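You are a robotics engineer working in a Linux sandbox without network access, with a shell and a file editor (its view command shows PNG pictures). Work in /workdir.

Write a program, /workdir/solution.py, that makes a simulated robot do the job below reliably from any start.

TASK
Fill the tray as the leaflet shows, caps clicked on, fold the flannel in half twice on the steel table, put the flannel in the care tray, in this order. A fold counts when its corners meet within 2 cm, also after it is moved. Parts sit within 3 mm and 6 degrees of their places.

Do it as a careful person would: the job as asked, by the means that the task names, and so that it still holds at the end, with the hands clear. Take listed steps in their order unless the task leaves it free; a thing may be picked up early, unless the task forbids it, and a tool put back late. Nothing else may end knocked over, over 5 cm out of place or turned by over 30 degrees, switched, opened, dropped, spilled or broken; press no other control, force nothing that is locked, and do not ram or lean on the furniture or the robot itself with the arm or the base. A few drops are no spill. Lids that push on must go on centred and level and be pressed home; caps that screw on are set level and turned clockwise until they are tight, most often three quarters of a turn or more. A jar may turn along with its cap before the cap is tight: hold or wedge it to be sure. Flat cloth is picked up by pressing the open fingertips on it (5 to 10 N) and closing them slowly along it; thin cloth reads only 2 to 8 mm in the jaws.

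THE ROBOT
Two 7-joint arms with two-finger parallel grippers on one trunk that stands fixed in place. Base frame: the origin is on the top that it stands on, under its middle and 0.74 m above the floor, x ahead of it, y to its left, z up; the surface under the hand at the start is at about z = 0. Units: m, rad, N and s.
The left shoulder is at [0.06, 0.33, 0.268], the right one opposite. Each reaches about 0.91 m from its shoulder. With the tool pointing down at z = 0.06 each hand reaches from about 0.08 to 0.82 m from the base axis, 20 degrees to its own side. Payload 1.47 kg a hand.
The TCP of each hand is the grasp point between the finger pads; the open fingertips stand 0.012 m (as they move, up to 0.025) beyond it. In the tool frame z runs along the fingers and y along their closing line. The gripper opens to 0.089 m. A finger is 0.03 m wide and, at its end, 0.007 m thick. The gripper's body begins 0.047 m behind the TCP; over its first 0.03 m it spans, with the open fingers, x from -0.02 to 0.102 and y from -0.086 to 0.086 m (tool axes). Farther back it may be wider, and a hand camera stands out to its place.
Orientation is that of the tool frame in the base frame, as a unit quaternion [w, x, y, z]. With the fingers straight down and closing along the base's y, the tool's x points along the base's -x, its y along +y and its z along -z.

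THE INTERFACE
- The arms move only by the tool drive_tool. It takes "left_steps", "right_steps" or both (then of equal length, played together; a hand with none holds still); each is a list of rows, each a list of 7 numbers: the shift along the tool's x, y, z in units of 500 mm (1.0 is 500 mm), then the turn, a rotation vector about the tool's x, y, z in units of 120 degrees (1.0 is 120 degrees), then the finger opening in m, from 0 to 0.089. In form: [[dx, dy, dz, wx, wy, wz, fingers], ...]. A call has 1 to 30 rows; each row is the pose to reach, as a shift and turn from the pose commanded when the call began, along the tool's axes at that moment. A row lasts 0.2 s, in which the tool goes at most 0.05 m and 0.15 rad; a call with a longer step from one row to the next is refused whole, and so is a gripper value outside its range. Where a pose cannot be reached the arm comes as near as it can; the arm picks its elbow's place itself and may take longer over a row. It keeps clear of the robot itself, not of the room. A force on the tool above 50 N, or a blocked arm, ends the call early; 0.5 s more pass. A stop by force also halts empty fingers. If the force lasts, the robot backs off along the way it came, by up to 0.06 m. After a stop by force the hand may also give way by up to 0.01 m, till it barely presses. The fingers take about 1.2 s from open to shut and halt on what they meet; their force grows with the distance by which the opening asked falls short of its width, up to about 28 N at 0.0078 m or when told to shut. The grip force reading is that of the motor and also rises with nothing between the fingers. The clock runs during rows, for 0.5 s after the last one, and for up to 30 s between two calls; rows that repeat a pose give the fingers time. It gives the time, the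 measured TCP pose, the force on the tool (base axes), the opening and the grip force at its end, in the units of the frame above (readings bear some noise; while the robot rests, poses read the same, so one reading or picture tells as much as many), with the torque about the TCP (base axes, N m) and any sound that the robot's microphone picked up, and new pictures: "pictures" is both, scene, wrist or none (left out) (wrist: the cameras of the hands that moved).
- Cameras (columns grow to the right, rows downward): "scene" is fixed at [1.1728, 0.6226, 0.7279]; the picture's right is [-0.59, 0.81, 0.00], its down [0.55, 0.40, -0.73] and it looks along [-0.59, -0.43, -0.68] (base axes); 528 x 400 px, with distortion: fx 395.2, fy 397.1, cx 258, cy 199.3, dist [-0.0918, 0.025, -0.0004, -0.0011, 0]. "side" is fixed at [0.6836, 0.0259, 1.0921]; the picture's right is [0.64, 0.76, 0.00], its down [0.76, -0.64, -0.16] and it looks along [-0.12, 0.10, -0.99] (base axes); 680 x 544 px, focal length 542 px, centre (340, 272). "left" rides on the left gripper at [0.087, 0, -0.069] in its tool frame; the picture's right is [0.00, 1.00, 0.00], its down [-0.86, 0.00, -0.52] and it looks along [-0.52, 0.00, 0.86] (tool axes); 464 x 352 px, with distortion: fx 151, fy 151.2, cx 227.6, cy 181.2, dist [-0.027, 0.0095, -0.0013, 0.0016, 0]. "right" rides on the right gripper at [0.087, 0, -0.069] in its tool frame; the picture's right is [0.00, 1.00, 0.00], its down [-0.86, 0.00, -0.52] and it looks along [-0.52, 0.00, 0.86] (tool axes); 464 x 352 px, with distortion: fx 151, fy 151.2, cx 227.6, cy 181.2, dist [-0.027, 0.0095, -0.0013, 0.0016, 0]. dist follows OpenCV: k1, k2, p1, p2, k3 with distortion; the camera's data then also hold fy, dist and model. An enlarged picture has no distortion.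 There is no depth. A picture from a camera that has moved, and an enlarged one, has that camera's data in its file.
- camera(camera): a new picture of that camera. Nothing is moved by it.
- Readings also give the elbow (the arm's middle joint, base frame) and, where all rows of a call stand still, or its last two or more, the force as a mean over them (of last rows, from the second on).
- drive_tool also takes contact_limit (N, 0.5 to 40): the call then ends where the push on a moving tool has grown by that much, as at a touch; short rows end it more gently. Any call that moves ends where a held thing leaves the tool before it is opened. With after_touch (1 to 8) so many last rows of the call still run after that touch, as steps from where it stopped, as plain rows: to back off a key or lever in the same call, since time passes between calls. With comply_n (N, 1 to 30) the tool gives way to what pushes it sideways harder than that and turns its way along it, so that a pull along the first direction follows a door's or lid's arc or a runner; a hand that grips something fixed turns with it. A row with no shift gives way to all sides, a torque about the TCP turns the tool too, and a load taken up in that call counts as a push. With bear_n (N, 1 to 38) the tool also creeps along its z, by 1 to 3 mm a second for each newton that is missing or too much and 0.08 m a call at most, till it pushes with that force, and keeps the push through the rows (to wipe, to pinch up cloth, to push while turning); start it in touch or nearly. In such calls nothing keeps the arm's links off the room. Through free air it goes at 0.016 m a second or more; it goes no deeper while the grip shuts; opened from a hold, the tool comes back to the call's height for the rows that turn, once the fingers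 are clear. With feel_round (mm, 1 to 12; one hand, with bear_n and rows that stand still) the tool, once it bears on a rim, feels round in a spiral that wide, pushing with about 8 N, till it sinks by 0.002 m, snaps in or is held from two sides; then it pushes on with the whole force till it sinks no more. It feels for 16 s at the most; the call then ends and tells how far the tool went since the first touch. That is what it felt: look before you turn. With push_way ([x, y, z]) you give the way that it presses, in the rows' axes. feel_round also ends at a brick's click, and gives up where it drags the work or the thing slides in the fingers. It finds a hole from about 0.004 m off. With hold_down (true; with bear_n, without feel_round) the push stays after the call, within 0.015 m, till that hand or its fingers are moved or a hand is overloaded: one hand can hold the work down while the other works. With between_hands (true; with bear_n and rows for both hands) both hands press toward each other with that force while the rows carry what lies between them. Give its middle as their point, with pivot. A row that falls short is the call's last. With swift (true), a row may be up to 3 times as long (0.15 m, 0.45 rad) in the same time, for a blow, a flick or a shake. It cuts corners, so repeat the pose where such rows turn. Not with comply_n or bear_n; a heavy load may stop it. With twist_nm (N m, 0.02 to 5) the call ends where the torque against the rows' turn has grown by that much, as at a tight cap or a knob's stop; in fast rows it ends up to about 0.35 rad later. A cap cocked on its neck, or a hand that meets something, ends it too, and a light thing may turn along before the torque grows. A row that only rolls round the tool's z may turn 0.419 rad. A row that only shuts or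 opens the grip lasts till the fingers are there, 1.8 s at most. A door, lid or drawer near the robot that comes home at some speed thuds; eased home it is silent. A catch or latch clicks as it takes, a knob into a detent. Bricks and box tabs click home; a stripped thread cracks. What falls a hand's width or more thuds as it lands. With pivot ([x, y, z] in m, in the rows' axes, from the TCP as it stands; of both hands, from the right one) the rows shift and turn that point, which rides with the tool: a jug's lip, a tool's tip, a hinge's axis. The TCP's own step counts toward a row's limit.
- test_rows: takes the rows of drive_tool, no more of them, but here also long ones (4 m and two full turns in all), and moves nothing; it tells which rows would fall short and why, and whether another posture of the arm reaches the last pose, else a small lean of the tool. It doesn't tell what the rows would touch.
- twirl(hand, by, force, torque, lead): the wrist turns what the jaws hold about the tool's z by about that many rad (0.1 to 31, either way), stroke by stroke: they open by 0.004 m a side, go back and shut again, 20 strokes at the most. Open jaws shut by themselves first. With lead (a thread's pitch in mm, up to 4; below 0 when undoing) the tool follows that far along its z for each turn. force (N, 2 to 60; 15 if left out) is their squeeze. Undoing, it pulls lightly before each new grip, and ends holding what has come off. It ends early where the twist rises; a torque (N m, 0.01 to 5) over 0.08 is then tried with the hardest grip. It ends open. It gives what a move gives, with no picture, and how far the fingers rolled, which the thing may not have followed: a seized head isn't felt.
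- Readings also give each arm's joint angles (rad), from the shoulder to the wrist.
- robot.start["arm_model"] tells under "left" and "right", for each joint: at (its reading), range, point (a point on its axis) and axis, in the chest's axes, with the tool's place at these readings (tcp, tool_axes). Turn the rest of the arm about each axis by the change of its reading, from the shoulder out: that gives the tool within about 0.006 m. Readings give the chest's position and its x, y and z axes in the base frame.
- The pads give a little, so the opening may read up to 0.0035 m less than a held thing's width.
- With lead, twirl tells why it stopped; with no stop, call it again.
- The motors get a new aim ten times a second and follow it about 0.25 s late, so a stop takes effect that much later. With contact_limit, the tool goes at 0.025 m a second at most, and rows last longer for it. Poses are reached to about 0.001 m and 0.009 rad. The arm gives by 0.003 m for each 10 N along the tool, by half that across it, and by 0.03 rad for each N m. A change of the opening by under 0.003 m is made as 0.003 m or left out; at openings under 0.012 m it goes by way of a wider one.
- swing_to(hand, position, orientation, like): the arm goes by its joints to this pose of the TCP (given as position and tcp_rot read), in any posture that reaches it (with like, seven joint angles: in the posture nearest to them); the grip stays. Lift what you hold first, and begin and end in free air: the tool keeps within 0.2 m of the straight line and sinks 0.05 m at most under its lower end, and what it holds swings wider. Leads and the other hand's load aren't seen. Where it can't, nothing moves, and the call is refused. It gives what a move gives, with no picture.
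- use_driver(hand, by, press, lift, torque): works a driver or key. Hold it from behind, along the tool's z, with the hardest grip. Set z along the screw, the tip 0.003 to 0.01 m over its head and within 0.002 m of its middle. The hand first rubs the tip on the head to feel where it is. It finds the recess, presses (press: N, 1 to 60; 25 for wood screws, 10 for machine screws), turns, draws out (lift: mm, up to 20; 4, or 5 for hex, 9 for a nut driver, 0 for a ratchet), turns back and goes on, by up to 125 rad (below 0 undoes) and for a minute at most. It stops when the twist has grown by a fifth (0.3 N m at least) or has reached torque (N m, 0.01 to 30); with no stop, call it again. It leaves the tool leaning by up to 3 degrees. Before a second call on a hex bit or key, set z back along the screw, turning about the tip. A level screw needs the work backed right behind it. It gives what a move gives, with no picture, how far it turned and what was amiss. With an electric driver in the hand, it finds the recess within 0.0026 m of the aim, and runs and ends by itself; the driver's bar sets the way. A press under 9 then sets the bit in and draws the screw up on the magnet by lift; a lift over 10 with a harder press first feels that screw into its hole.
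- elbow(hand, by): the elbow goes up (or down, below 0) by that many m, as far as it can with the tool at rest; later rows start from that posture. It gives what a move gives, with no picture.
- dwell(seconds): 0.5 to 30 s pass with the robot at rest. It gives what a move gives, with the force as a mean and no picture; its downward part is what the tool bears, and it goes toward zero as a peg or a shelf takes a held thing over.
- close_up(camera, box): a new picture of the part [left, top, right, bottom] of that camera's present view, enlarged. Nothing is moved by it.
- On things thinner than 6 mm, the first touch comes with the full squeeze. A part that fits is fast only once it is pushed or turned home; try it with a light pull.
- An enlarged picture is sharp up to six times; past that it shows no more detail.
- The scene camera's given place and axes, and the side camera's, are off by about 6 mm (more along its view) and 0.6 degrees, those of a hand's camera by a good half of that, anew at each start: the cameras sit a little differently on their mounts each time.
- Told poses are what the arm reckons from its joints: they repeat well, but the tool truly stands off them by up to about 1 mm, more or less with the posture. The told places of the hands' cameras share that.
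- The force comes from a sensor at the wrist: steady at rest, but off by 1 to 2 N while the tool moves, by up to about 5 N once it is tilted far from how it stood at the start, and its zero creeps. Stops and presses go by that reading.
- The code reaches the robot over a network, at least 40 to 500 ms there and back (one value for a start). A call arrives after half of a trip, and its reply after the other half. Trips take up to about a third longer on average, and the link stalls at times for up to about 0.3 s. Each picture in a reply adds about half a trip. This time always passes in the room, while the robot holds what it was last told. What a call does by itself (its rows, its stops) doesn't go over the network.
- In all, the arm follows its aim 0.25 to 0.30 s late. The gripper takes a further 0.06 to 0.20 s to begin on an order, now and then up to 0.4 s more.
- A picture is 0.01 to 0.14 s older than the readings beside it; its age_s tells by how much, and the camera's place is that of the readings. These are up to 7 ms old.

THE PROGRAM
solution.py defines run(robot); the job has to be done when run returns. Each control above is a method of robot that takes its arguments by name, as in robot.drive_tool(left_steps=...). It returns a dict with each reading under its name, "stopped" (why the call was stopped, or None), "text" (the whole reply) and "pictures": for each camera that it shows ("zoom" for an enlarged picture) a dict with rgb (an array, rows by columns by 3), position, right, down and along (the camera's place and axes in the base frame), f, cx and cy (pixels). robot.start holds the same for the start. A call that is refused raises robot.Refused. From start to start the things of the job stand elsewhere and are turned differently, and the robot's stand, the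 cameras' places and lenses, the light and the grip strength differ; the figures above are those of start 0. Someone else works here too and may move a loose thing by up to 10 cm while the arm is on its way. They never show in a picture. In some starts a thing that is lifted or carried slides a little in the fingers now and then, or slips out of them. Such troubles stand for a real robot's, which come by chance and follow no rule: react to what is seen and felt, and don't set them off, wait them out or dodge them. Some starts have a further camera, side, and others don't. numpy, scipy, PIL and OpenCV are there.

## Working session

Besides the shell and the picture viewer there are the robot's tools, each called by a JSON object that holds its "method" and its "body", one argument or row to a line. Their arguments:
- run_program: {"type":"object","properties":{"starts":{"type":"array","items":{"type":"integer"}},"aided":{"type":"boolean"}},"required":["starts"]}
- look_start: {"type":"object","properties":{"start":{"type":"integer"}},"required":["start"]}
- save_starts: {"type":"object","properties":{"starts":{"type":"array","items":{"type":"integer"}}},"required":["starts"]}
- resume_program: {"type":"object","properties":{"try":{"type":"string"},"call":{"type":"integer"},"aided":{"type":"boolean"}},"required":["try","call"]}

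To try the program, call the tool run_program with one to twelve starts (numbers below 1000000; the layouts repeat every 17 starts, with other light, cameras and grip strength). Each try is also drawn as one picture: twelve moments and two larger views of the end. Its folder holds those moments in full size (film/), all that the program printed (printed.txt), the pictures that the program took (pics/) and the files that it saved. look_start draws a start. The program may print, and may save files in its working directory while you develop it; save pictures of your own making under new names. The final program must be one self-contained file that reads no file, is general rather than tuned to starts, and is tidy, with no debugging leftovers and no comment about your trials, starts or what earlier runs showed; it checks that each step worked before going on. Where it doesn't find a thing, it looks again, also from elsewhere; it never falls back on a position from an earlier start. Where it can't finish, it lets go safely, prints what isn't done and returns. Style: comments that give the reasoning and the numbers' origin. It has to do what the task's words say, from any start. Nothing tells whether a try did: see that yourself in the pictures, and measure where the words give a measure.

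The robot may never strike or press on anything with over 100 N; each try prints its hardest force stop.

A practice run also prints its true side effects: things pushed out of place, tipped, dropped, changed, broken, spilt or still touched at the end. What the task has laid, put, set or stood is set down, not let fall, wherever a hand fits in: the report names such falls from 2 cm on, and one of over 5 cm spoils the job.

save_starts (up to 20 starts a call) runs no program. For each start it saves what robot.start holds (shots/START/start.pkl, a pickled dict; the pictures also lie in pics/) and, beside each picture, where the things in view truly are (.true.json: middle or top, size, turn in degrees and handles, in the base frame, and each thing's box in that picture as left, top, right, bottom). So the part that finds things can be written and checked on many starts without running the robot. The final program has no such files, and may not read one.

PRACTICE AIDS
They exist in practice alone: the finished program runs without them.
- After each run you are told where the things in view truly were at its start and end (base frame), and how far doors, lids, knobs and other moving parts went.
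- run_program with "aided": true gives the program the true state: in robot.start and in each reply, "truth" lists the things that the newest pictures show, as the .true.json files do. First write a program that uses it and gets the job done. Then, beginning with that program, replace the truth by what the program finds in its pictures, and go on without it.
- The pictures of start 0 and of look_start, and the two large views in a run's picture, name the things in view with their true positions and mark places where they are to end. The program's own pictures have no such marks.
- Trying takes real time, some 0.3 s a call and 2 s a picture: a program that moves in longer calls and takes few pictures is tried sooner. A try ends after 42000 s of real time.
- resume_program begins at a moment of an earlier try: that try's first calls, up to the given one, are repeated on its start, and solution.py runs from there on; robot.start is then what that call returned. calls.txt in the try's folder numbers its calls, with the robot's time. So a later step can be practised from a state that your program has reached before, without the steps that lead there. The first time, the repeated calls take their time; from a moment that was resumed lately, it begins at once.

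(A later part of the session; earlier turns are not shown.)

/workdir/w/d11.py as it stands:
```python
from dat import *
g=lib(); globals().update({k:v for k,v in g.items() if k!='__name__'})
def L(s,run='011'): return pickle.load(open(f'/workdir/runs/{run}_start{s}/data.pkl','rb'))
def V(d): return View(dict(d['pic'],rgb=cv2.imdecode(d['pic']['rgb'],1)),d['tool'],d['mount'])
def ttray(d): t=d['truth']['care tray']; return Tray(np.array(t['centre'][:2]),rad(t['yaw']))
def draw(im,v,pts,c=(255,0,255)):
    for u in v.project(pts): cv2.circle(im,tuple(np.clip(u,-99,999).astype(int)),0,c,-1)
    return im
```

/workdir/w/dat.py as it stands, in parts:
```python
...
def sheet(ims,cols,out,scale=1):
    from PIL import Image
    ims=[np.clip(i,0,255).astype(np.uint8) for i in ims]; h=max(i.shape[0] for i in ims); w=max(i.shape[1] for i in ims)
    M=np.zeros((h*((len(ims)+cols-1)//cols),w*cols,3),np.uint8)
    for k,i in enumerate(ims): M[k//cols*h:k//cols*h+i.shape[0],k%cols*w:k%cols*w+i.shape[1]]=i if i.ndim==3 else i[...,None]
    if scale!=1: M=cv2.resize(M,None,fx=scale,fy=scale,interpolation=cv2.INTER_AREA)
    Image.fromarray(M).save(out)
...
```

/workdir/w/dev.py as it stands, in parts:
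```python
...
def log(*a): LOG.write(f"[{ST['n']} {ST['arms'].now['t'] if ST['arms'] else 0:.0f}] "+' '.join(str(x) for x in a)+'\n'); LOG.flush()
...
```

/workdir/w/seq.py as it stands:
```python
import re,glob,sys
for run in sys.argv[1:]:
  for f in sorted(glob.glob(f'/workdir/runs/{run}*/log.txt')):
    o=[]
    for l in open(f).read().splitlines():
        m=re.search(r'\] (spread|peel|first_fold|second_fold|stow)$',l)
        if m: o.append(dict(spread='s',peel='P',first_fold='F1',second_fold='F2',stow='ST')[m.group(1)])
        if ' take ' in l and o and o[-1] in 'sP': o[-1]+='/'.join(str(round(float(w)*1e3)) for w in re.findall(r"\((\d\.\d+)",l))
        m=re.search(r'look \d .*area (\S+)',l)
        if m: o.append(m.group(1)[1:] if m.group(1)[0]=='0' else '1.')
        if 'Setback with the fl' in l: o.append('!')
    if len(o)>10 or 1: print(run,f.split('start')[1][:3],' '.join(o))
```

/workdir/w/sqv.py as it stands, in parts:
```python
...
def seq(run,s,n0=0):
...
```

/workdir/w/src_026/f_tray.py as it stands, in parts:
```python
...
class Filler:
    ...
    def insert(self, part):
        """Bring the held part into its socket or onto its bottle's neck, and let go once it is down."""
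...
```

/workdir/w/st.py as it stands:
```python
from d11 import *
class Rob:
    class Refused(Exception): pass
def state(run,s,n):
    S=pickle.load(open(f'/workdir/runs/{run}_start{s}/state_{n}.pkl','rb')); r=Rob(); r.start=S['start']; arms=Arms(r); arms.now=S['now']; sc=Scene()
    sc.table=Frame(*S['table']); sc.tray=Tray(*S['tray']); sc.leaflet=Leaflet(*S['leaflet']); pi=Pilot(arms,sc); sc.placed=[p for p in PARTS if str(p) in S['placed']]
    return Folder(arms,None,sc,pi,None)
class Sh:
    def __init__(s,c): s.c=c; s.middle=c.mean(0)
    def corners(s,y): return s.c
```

```bash
cd /workdir/w; cat dev.py; grep -v "^ *STACK\|^ *RES" ../runs/027_start699/printed.txt | cut -c1-220 | head -150
```

```text
import pickle,traceback,builtins
np.set_printoptions(precision=3,suppress=True,linewidth=250)
LOG=open('log.txt','w'); DATA=[]; TRUTH={}; ST={'n':0,'tag':[],'arms':None,'shots':0}
def log(*a): LOG.write(f"[{ST['n']} {ST['arms'].now['t'] if ST['arms'] else 0:.0f}] "+' '.join(str(x) for x in a)+'\n'); LOG.flush()
def print(*a): log('PRINT',*a); builtins.print(*[str(x)[:150] for x in a])
NAME={('orange','bottle'):'antiseptic spray bottle',('blue','bottle'):'mouth drops bottle',('white','bottle'):'wound gel jar',('yellow','bottle'):'wound powder shaker',('red','bottle'):'swab tube'}
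def tname(p): return NAME.get((p.colour,p.kind),str(p))
mm=lambda x:np.round(np.array(x)*1e3).astype(int).tolist()
_call=Arms.call
def call(self,control,**kw):
    ST['arms']=self; ST['n']+=1
    if self.now['t']>CAP: raise RuntimeError('time cap')
    try: r=_call(self,control,**kw)
    except Refusal as e: log('REFUSED',control,str(e)[:150]); raise
    for t in r.get('truth') or []:
        o=TRUTH.get(t['name'])
        if o and 'centre' in t and t['name'] not in('flannel',ST.get('cur')) and np.linalg.norm(np.array(t['centre'])-o['centre'])>.004: log('   MOVED',t['name'],o['centre'],t['centre'])
        TRUTH[t['name']]=t
    st=r.get('stopped')
    if (st and 'as much as was asked' not in st) or r.get('heard') or control=='swing_to' or 'feel_round' in kw: log('   ',ST['tag'][-1:],control,'feel'*('feel_round' in kw),st and st[:150],r.get('heard',''))
    if 'short' in r.get('text',''): log('   SHORT',ST['tag'][-1:],[l[:200] for l in r['text'].splitlines() if 'short' in l][:1])
    return r
Arms.call=call
_view=Eyes.view
def view(self,picture):
    v=_view(self,picture)
    if picture['rgb'] is not self.arms.robot.start['pictures']['left']['rgb']:
        DATA.append(dict(n=ST['n'],tag='/'.join(ST['tag']),cur=ST.get('cur'),pic=dict(picture,rgb=cv2.imencode('.png',picture['rgb'])[1]),tool=v.tool,mount=self.mount,truth=dict(TRUTH)))
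    return v
Eyes.view=view
def wrap(cls,name,after=None,before=None):
    f=getattr(cls,name)
    def g(s,*a,**k):
        ST['tag'].append(name)
        try:
            before and before(s,*a); o=f(s,*a,**k); after and after(s,o,*a); return o
        finally: ST['tag'].pop()
    setattr(cls,name,g)
def err(p):
    t=TRUTH.get(tname(p)); return mm(p.middle-t['centre']) if t else '?'
def cloth(scene):
    t=TRUTH.get('flannel')
    return (mm(scene.table.to_own(t['own_corners'])),t['lies_open'],t['top_z']) if t else ''
def shot(s,tag,C,r=.2):
    if not SHOTS: return
    c=s.arms.robot.start['pictures']['scene']; d=np.array(C)-c['position']; z=d@c['along']; x=np.array([d@c['right'],d@c['down']])/z*c['f']+[c['cx'],c['cy']]; h=min(r/z*c['f'],199)*np.array([1.32,1]); x=np.clip(x,h,np.array([528,400])-h)
    p=s.arms.call('close_up',camera='scene',box=np.r_[x-h,x+h].astype(int).tolist())['pictures']['zoom']; cv2.imwrite(f"v_{ST['shots']:02d}_{tag}.png",p['rgb'][...,::-1]); ST['shots']+=1; log(' shot',tag,*cloth(s.scene))
SHOTS=True; CAP=860
def dump(s):
    sc=s.scene; fr=lambda f:(f.xy,f.yaw)
    pickle.dump(dict(table=fr(sc.table),tray=fr(sc.tray),leaflet=fr(sc.leaflet),mount=s.eyes.mount,xy=getattr(s,'xy',None),tried=getattr(s,'tried',[]),opening=s.arms.opening,placed=[str(p) for p in sc.placed],
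        start={k:(v if k!='pictures' else {c:dict(p,rgb=np.zeros((1,1,3))+0*np.zeros(1) if 0 else p['rgb'].shape) for c,p in v.items()}) for k,v in s.arms.robot.start.items() if k not in('truth','text')},now={k:v for k,v in s.arms.now.items() if k not in('truth','text','pictures','arm_model')}),open(f"state_{ST['n']}.pkl",'wb'))
for n in('survey','calibrate','find_tray','search'): wrap(Scout,n)
for n in('pick','insert','set_down','nudge'): wrap(Filler,n,before=lambda s,*a,n=n:n in('set_down','nudge') and log(' ',n))
wrap(Scout,'sort_out',lambda s,o,*a:log('sort_out',{k:err(p) for k,p in s.scene.loose.items() if not p.upright or err(p)=='?' or np.abs(err(p)).max()>4},'missing',[str(p) for p in PARTS if str(p) not in s.scene.loose and str(p) not in map(str,s.scene.placed)]))
wrap(Scout,'inspect',lambda s,o,p:log('  inspect',p,err(p),'->',o and (o.axis,err(o))))
wrap(Scout,'take_stock',lambda s,o:log('stock table',s.scene.table,'tray',mm(s.scene.tray.xy-TRUTH['care tray']['centre'][:2]) if TRUTH else '','mount',s.eyes.mount*1e3))
wrap(Filler,'bring',lambda s,o,p,*a:log('placed',p,err(s.scene.seat(p))),lambda s,p,*a:ST.update(cur=tname(p)))
wrap(Filler,'confirm',lambda s,o,p,*a:err(o)!='?' and np.abs(err(o)).max()>2 and log('  confirm',p,err(o)))
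wrap(Filler,'check_hold',lambda s,o,*a:log('  hold',err(s.carried()),'tilt',np.degrees(np.arccos(s.carried().axis[2])).round(1)))
wrap(Filler,'is_home',lambda s,o,p,*a:o or log('  not home',p))
wrap(Filler,'press',lambda s,o,p:log('  press',o))
wrap(Folder,'look',lambda s,o,f:(log('look',f,o.whole,'sides',mm(o.sides(s.scene.table.yaw)),'at',mm(s.scene.table.to_own(o.corners(s.scene.table.yaw))),'blunt',mm(cdist(o.corners(s.scene.table.yaw),o.points).min(1)),'area %.2f'%(o.area/.09),'mis',f==2 and mm(o.mismatch(s.yaw if s.scene.ground(o.middle) else s.scene.table.yaw,STACK_Z+s.scene.ground(o.middle))),*([gaps(s)] if gaps(s) else ['truth',*cloth(s.scene)])),dump(s)),lambda s,f:dump(s))
wrap(Folder,'choose_tips',lambda s,o,sh:log(' tips',{h:(mm(s.scene.table.to_own(xy)),round(np.degrees(a-s.scene.table.yaw))) for h,(xy,a) in o[0].items()},'sense',o[1]))
wrap(Folder,'from_above',lambda s,o,xy,a:log(' above',mm(s.scene.table.to_own(o[0])),round(np.degrees(o[1]-s.scene.table.yaw))))
wrap(Folder,'take',lambda s,o,p,*a:log(' take',ST['tag'][-2:-1],{h:(s.arms.width(h),mm(s.scene.table.to_own(s.arms.position(h))),s.arms.now[h+'_force'][2]) for h in p}))
def gaps(s):
    "corner offsets from the bottom corner, in the frame (outward, aside) of the stack or the table"
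    t=TRUTH.get('flannel')
    if not t: return ''
    k=s.scene.table.to_own(t['own_corners'])
    if cdist(k[:,:2],k[:,:2]).max()<.08:
        o=unit(k[:,:2].mean(0)-s.scene.table.to_own(t['centre'])[:2]); o=way(nearest_turn(heading(o)-np.pi/4,0)); o=way(nearest_turn(s.scene.tray.yaw-s.scene.table.yaw if s.scene.ground(t['centre'][:2]) else 0,heading(o),np.pi/2))
        k=k[ST['order']][[2,1,0,3]] if 'order' in ST else k[np.argsort(k[:,2])]; d=k[1:]-k[0]
        return f"STACK {mm(np.c_[d[:,:2]@o,d[:,:2]@across(o),d[:,2]])} max {mm(cdist(k[:,:2],k[:,:2]).max())} base {mm(k[0])}"
    if 'order' in ST and t['lies_open']<.6: k=k[ST['order']]; return f"STRIP {mm(np.array([k[0]-k[3],k[1]-k[2]])*[-1,-1,1])} base {mm(k[2])}"
    return ''
def order(s):
    if 'flannel' in TRUTH: c=s.scene.table.to_own(TRUTH['flannel']['own_corners'])[:,:2]; ST['order']=np.roll(np.argmax((c-c.mean(0))@SQUARE.T,0),2)
wrap(Folder,'lay',lambda s,o,ps,z,*a:(shot(s,'laid',[*np.mean([p.spot for p in ps.values()],0),0],.2 if len(ps)>1 else .15),log(' RES',ST['tag'][-2:-1],gaps(s))),
     lambda s,ps,z,*a:(log(' lay',{h:(s.arms.width(h),mm(s.scene.table.to_own(s.arms.position(h)))) for h in ps}),len(ps)==1 and shot(s,'over',s.arms.position('left')*[1,1,0],.15)))
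wrap(Folder,'put_back',before=lambda s:(log(' put_back',list(s.taken),[s.arms.width(h) for h in HANDS]),shot(s,'setback',[*s.site().xy,.1],.3)))
wrap(Folder,'corner',lambda s,o,e,*a:log(' corner',mm(s.scene.table.to_own(e)),'->',mm(s.scene.table.to_own(o))))
wrap(Folder,'draw_out',lambda s,o,p,*a:shot(s,'drawn',[*s.site().xy,0],.28))
wrap(Folder,'first_fold',before=lambda s,*a:order(s))
for n in('spread','peel','first_fold','second_fold','stow'): wrap(Folder,n,before=lambda s,*a,n=n:log(n))
_run=run
def run(robot):
    for t in robot.start.get('truth') or []: TRUTH[t['name']]=t
    try: globals().get('setup',lambda r:0)(robot); _run(robot)
    except Exception: print('CRASH',traceback.format_exc()[-140:]); log(traceback.format_exc())
    finally: log('END'); pickle.dump(DATA,open('data.pkl','wb'))
Stopped: time cap.  Not done: placing the orange bottle, placing the blue bottle, placing the white bottle, placing the yellow bottle, placing the red
CRASH ll
    if self.now['t']>CAP: raise RuntimeError('time cap')
                          ^^^^^^^^^^^^^^^^^^^^^^^^^^^^^^
RuntimeError: time cap
```

```bash
cd /workdir/w; python3 seq.py 027; grep -h "tips\|Setback" ../runs/027_start699/log.txt | cut -c1-200; python3 sqv.py 027 699,712 0 18
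```

```text
027 699 .37 s6/4 .99 F1 .48 F2 .26 .26 .26 ST .26 P6 .58 s6/8 .60 s7/8 .62 s7/10 .62 s7/6 .65 s7/6 .83 s3/7 .84 s
027 709 .36 s5/4 .99 s4/6 .99 F1 .49 F2 .25 .25 .25 ST .25 P8 .45 s6/4 .48 s6/5 .51 s ! .52 s6/6 .52 P
027 712 .39 s5/4 .98 s4/5 .99 F1 .49 F2 .25 .25 .25 ST .25 P5 .45 s5/6 .49 s6/7 .50 s6/3 .52 s6/8 .54 P6 .27 s4/5 .69 s
027 716 .38 s4/5 .99 F1 .48 F2 .26 .26 .26 ST .26 P ! .26
027 726 .36 s5/4 .98 s4/4 .99 F1 .49 F2 .25 .25 .25 ST .25 P4 .33 s8/4 .73 s5/4 .98 F1 .49 F2 .25 ST .26
027 729 .39 s5/4 .99 s ! .99 F1 .48 F2 .24 .24 .24 ST .25 P4 .36 s8/8 .56 s4/5 .70 s8/6 .79 s4/7 .99 F1 .48 F2
027 733 .38 s7/6 .99 F1 .48 F2 .26 .26 .25 ST .26 P3 ! .20
027 743 .36 s6/4 .99 s4/4 .99 F1 .49 F2 .26 .25 .25 ST .25 P4 .34 s4/6 .42 s4/3 .50 s6/9 .50 s7/8 .49 P8 .40 s5/7
027 746 .39 s4/4 .99 s3/4 .93 s6/4 .99 F1 .48 F2 .26 .26 .26 ST .26 P2 ! .30
027 750 .38 s5/4 .99 F1 .48 F2 .25 .25 .25 ST .26 P4 ! .24
027 760 .35 s5/4 .98 s4/5 .90 s4/4 .99 F1 .48 F2 .26 .25 .26 ST .26 P8 .40 s7/7 .51 s3/4 .99 F1 .48 F2 .25 ST
027 763 .39 s4/4 .99 s5/6 .95 s4/4 .97 F1 .48 F2 .25 .25 .25 ST .25 P4 .44 s5/4 .57 s4/6 .96 s4/6 .97 s4/5
[43 76]  tips {'right': ([138, 27], 59), 'left': ([328, 212], -136)} sense 1
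[163 314]  tips {'right': ([139, 45], 83), 'left': ([285, 320], -171)} sense 1
[183 363]  tips {'right': ([6, 61], 35), 'left': ([312, 41], 120)} sense 1
[205 416]  tips {'right': ([-19, 91], -30), 'left': ([314, 30], 121)} sense 1
[226 467]  tips {'right': ([307, 25], 118), 'left': ([114, 272], -70)} sense 1
[251 525]  tips {'right': ([315, 56], -211), 'left': ([233, 320], -114)} sense 1
[271 573]  tips {'right': ([317, 55], -203), 'left': ([236, 342], -129)} sense 1
[294 628]  tips {'right': ([9, 43], 36), 'left': ([313, 46], -224)} sense 1
```

View /tmp/a.png

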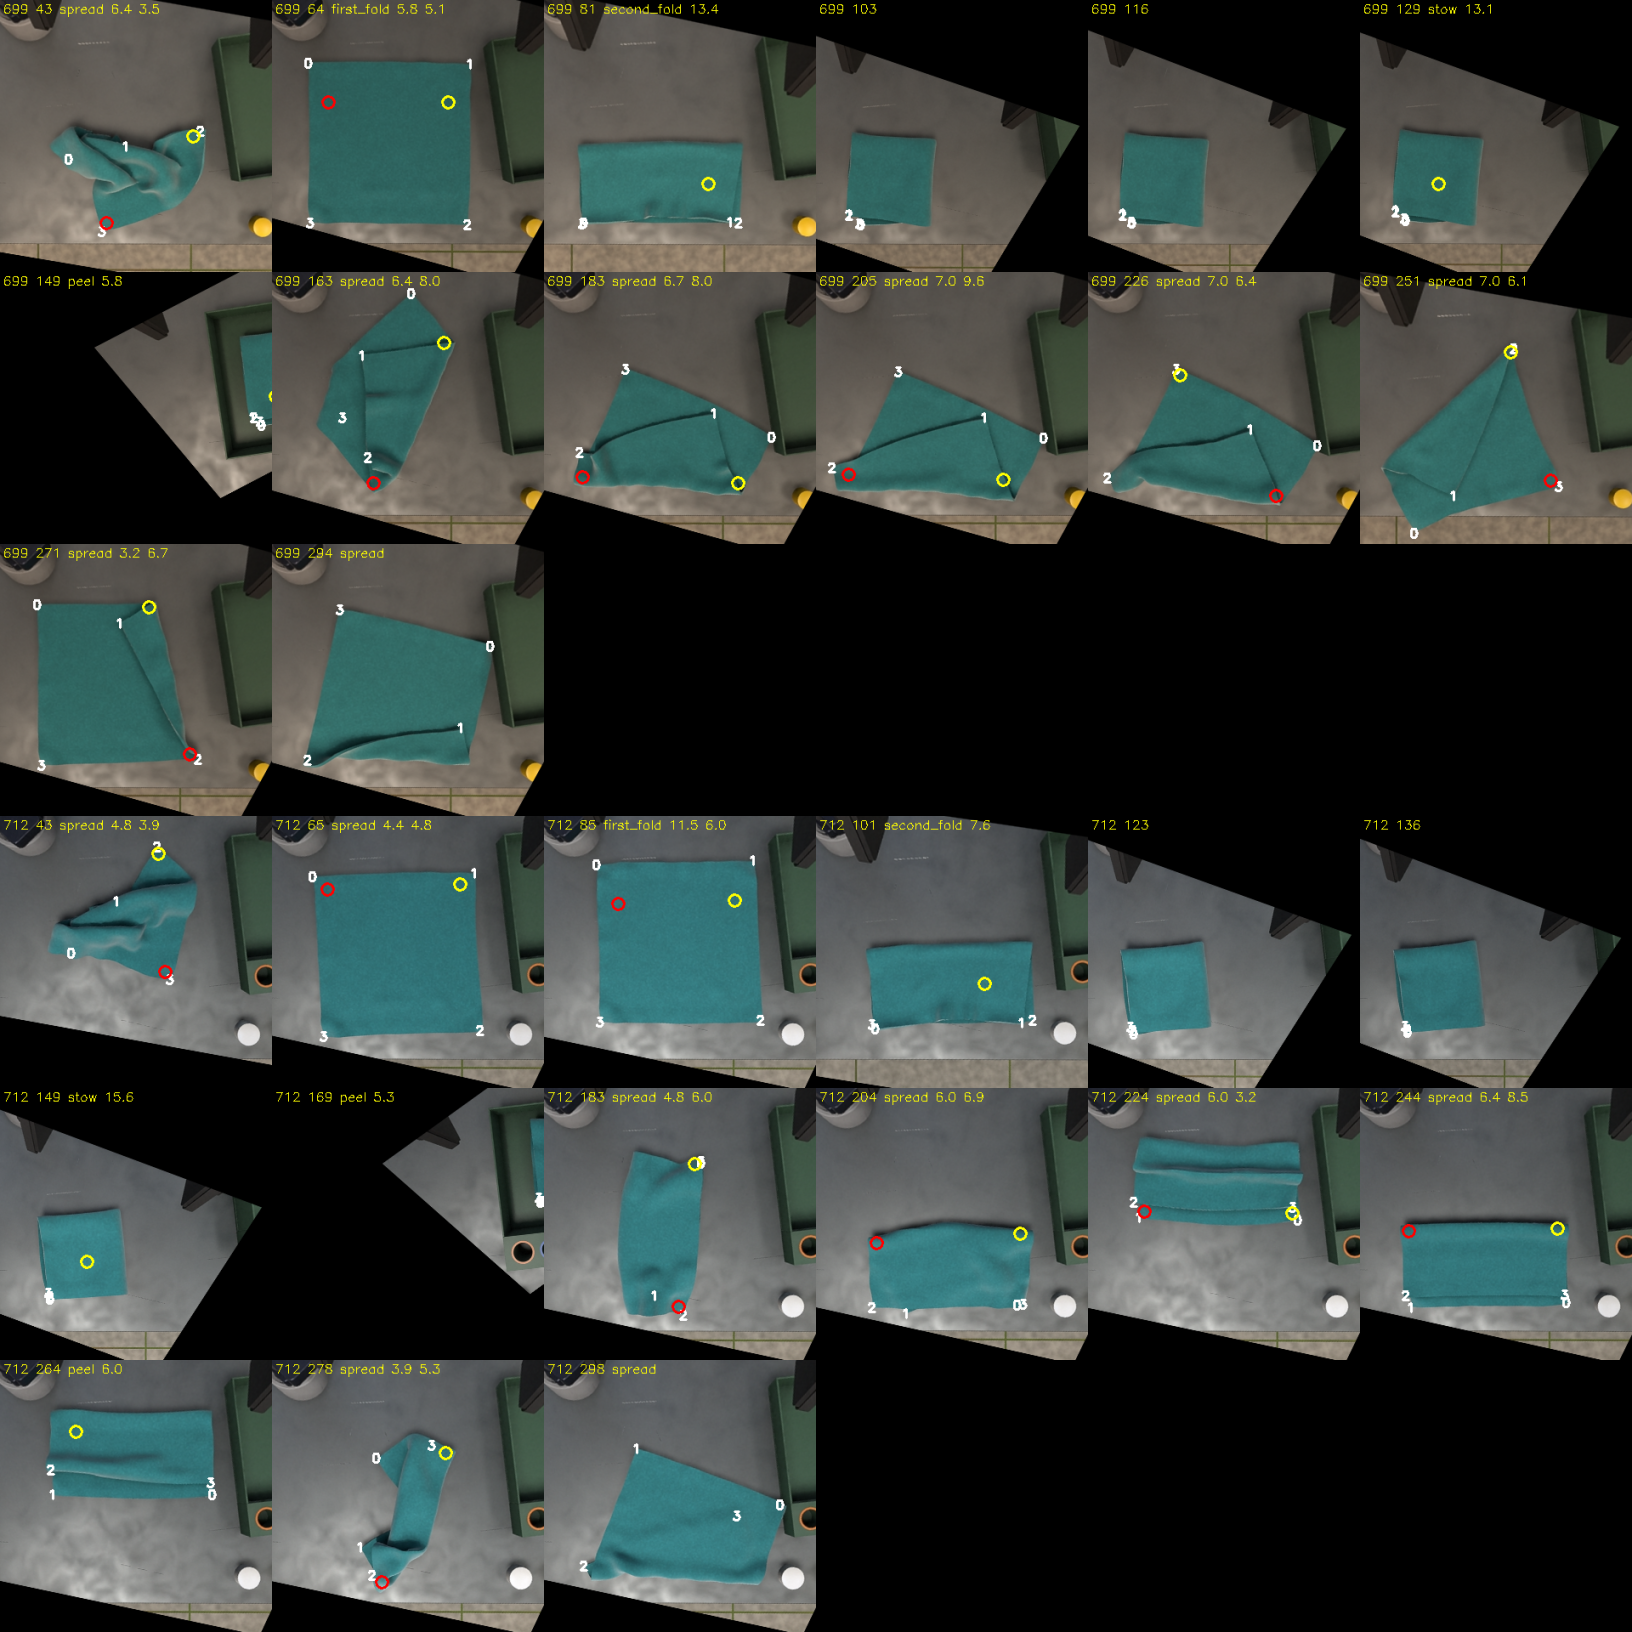

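```bash
cd /workdir/w; cat > /tmp/sq2.py <<'E'
import sys; sys.path.insert(0,'/workdir/w')
from sqv import *
ims=[]
for s in sys.argv[2].split(','):
    q=seq(sys.argv[1],s,0); LL=[l for l in open(f'/workdir/runs/{sys.argv[1]}_start{s}/log.txt') if '] look ' in l or l.rstrip().endswith('] peel')]
    k=[i for i,l in enumerate(LL) if l.rstrip().endswith('] peel')][0]
    q=q[k:k+6]; ims+=q+[np.zeros_like(q[0])]*(-len(q)%6)
sheet(ims,6,'/tmp/a.png',.85)
E
python3 /tmp/sq2.py 027 709,726,729,743,760,763
```

```text
(no output)
```

View /tmp/a.png

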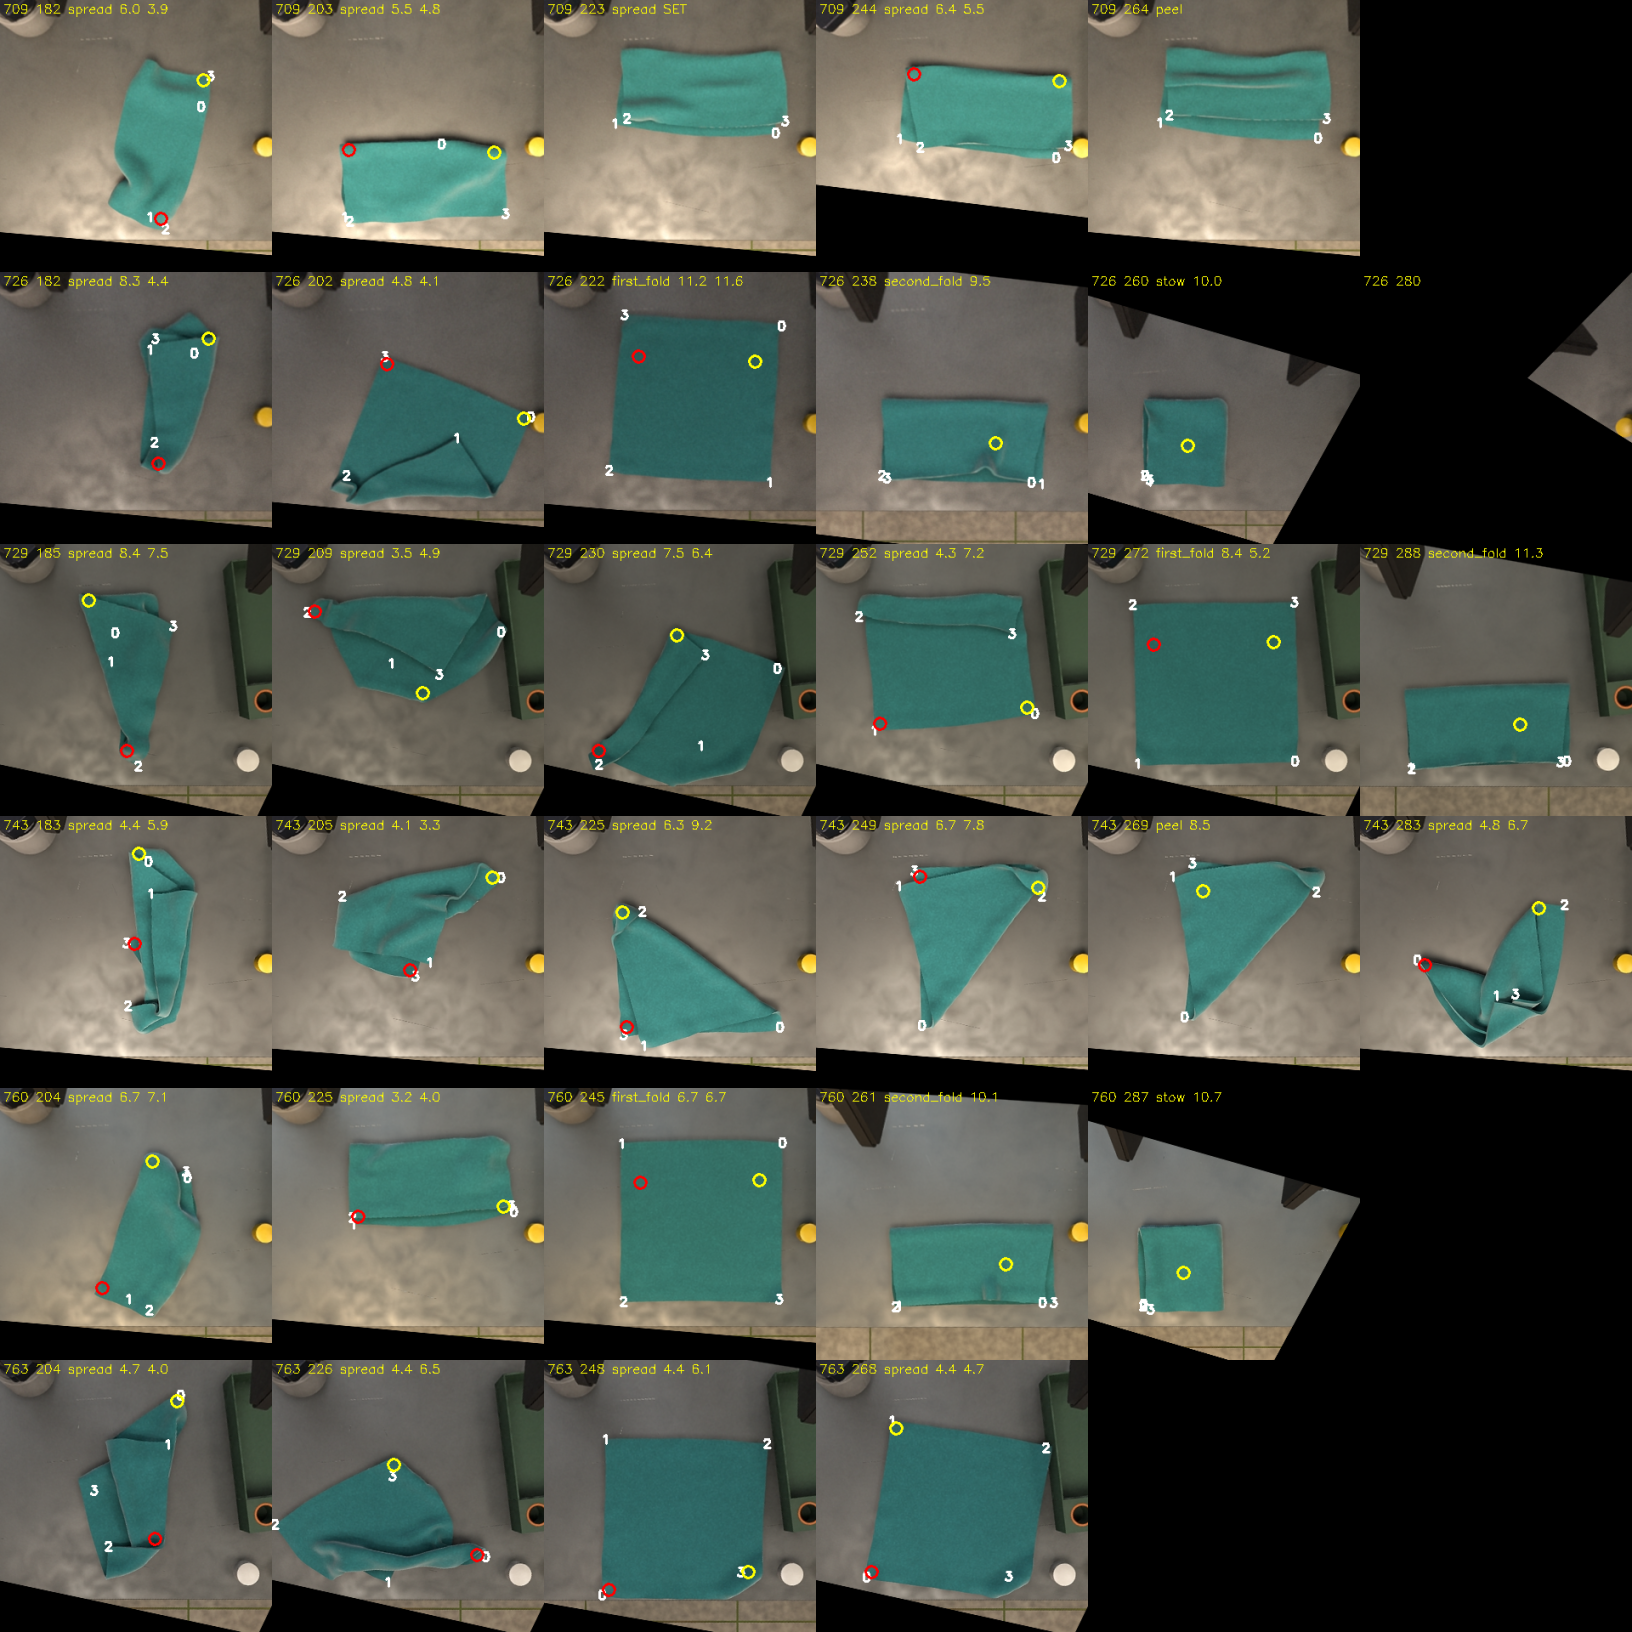

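```bash
cd /workdir; cat w/ac2.py; cat w/opt.py; cat w/un.py
```

```text
from d11 import *
import os
from multiprocessing import Pool
def job(a):
    run,s=a; out=[]; D=L(s,run); fs=sorted(glob.glob(f'/workdir/runs/{run}_start{s}/state_*.pkl'))
    if not fs: return out
    S=pickle.load(open(fs[0],'rb')); sc=Scene(); sc.table=Frame(*S['table']); sc.tray=ttray(D[8]); sc.find_cloth([V(d) for d in D[:9]])
    class Ey:
        def close(s,*a): return s.v
    f=Folder(None,Ey(),sc,None,None); cov=None; last=None; cs=[]
    for d in D:
        t=d['truth'].get('flannel')
        if not t: continue
        k=np.array(t['own_corners']); spread=cdist(k[:,:2],k[:,:2]).max(); sc.tray=ttray(d)
        if d['tag'].endswith('second_fold/corner'):
            ko=sc.table.to_own(k); low=k[np.argmin(ko[:,0]+3*ko[:,2])]; f.eyes.v=V(d)
            if last=='C':
                ah=-way(sc.table.yaw)
                try: cov=f.corner(low[:2]+.008*ah*(-1)**len(cs),ah,across(ah)); cs.append(np.round(((cov-low[:2])@np.array([ah,across(ah)]).T)*1e3).astype(int).tolist())
                except Trouble: cs.append('T')
            last='C'; continue
        if d['tag'].endswith('look') and spread<.08:
            f.eyes.v=V(d); c=np.array(t['centre'][:2]); tray=bool(sc.ground(c))
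            try:
                sh=f.outline(c,.014,.17); o=unit(k[:,:2].mean(0)-c); f.yaw=nearest_turn(sc.tray.yaw,heading(o)+np.pi*.75,np.pi/2)
                f.covered=cov if last=='C' else None
                ok=f.is_stowed(sh) if tray else f.is_ready(sh,2); y=f.yaw if tray else sc.table.yaw
                out.append((run,s,'tray' if tray else 'f2' if last=='C' else 'move',round(spread*1e3),bool(ok),round(sh.mismatch(y,STACK_Z+.004*tray,f.covered)*1e3),np.round(sh.sides(y)*1e3).astype(int).tolist(),round(cdist(sh.corners(y),sh.points).min(1).max()*1e3),cs if last=='C' else '',np.round((sh.corners(y)[0]-f.covered)@np.array([ah,across(ah)]).T*1e3).astype(int).tolist() if last=='C' else ''))
            except Trouble as e: out.append((run,s,'err',round(spread*1e3),False,0,[],0,''))
            cs=[]
        last=d['tag']
    return out
if __name__=='__main__':
    jobs=[(f.split('/')[-1][:3],f.split('start')[1]) for r in sys.argv[1:] for f in sorted(glob.glob(f'/workdir/runs/{r}_start*'))]
    R=sum(Pool(2).map(job,jobs),[]); pickle.dump(R,open('/tmp/ac2.pkl','wb'))
    for kind in('f2','tray'):
        print(kind,'good',sum(r[2]==kind and r[3]<=20 for r in R),'bad',sum(r[2]==kind and r[3]>20 for r in R))
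        for r in R:
            if r[2]==kind and (r[3]<=20)!=r[4]: print(' ',r)
    C=np.array([c for r in R if r[2]=='f2' for c in r[8] if c!='T']); print(len(C),np.percentile(C,[0,5,50,95,100],axis=0).T)
import re,glob,sys,numpy as np
from scipy.spatial.distance import pdist
np.set_printoptions(linewidth=200,precision=1,suppress=True)
A=[];B=[]
for run in sys.argv[1:]:
  for f in sorted(glob.glob(f'/workdir/runs/{run}*/log.txt')):
    L=open(f).read().splitlines()
    r=[(l,np.array(eval(re.search(r'STACK (\[\[.*\]\])',l).group(1)))) for l in L if ' RES ' in l and 'STACK' in l]
    for (l0,a),(l1,b) in zip(r,r[1:]):
        if 'second_fold' in l0 and 'stow' in l1:
            A.append(a);B.append(b); print(f.split('start')[1][:3],'out',a[:,0],b[:,0],'side',a[:,1],b[:,1], pdist(np.r_[[[0,0]],b[:,:2]]).max().round(), pdist(np.r_[[[0,0,0]],b]).max().round())
B=np.array(B,float);A=np.array(A,float)
print('mean',B.mean(0).T.ravel(),'sd',B.std(0).T.ravel())
for dx in (0,2,4,6):
    print(dx,[(dy,)+tuple(np.round(np.sort([pdist(np.r_[[[0,0]],b[:,:2]+np.array([[0,0],[dx,dy],[dx,dy]])]).max() for b in B])[[len(B)//2,-3,-2,-1]]).astype(int).tolist()) for dy in (0,-2,-4,-6)])
"offline reading of an unaided try's pictures"
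import sys,json,glob,re,cv2,numpy as np,pickle,os
sys.path.insert(0,'/workdir/w')
from dat import lib,sheet
G=lib(); globals().update({k:v for k,v in G.items() if not k.startswith('__')})
def load(d):
    P=[]
    for f in sorted(glob.glob(d+'/pics/*.json')):
        n,k=os.path.basename(f)[:-5].split('_')
        if int(n)==0 or k not in('left','zoom'): continue
        j=json.load(open(f)); j={a:(np.array(b) if isinstance(b,list) else b) for a,b in j.items()}; j['file']=f[:-5]+'.png'; j['n']=int(n); j['kind']=k; P.append(j)
    T=[float(l.split()[1]) for l in open(d+'/calls.txt') if l.split()[-1] in('camera','close_up')]; C=[int(l.split()[0]) for l in open(d+'/calls.txt') if l.split()[-1] in('camera','close_up')]
    for p,t,c in zip(P,T,C): p['t']=t; p['call']=c
    return P
def mk(p,mount,w=.089):
    axes=np.array([p['right'],p['down'],p['along']]).T@CAMERA_AXES
    return View(dict(p,rgb=cv2.imread(p['file'])[...,::-1].copy()),(p['position']-axes@CAMERA_AT,axes,w),mount)
class Stub:
    def __init__(s,P): s.P=list(P); s.mount=np.zeros(6)
    def nx(s,*a): return mk(s.P.pop(0),s.mount)
    whole=enlarged=close=nx
    def travel(s,*a,**k): pass
def stock(d):
    P=load(d); f=d+'/stock.pkl'; sc=Scene()
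    if not os.path.exists(f):
        e=Stub(P); so=Scout(None,e,sc,e); so.sort_out=lambda v:sc.find_cloth(v); so.take_stock()
        pickle.dump((e.mount,sc.table.xy,sc.table.yaw,sc.tray.xy,sc.tray.yaw,sc.tray_tone,sc.leaflet.xy,sc.leaflet.yaw),open(f,'wb'))
    m,a,b,c,e,t,l,ly=pickle.load(open(f,'rb')); sc.table=Frame(a,b); sc.tray=Tray(c,e); sc.tray_tone=t; sc.leaflet=Leaflet(l,ly)
    return P,m,sc
def aim(v):
    r=v.frame@np.r_[(v.size/2-v.centre)/v.focal,1]; return (v.eye-r*v.eye[2]/r[2])[:2]
mm=lambda x:np.round(np.array(x)*1e3).astype(int).tolist()
def top(v,sc,c,r=.22,px=.0016,z=.008):
    s=span(r,px); g=sc.table.to_base(at_height(grid(s,s).reshape(len(s),-1,2)+c,z)); im=v.sample(v.rgb,g); return np.ascontiguousarray(np.rot90(im))
def looks(d):
    P,m,sc=stock(d); out=[]
    for p in P:
        if p['kind']!='zoom' or p['t']<200: continue
        v=mk(p,m); z=v.tool[0][2]; pitch=np.degrees(np.arccos(-v.tool[1][2,2]))
        if abs(pitch-15)>1.5 or not(abs(z-.31)<.005 or abs(z-.22)<.005): continue
        two=abs(z-.22)<.005; xy=aim(v); cloth,light=v.cloth(sc.tray_tone),v.hsv[2]; ing=sc.ground(v.eye[:2])
        if ing: cloth=cloth*(light>.42*np.average(light,weights=cloth+1e-9))
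        try: sh=Shape(v,cloth,v.eye[:2],.014 if two else .006)
        except Trouble: continue
        out.append((p,v,sh,two,ing))
    return sc,out
if __name__=='__main__':
    d=glob.glob(f'/workdir/runs/{sys.argv[1]}_start{sys.argv[2]}')[0]; sc,L=looks(d); ims=[]; y=sc.table.yaw
    a,b=(int(x) for x in sys.argv[3:5]) if len(sys.argv)>3 else (0,99)
    for k,(p,v,sh,two,ing) in list(enumerate(L))[a:b]:
        f=[n for n in range(3) if sh.is_folded(n,y)]
        print(k,p['call'],round(p['t']),'tray' if ing else 'two' if two else '','area %.2f'%(sh.area/.09),'sides',mm(sh.sides(y)),'blunt',mm(cdist(sh.corners(y),sh.points).min(1)),'folded',f,'mis',two and not ing and mm(sh.mismatch(y,STACK_Z)))
        im=top(v,sc,sc.table.to_own(sh.middle),*((.12,.00087) if two else (.22,.0016))).astype(np.uint8); cv2.putText(im,f'{k} t{p["t"]:.0f}',(3,14),0,.5,(255,255,0),1); ims.append(im)
    sheet(ims,7,'/tmp/a.png')
```

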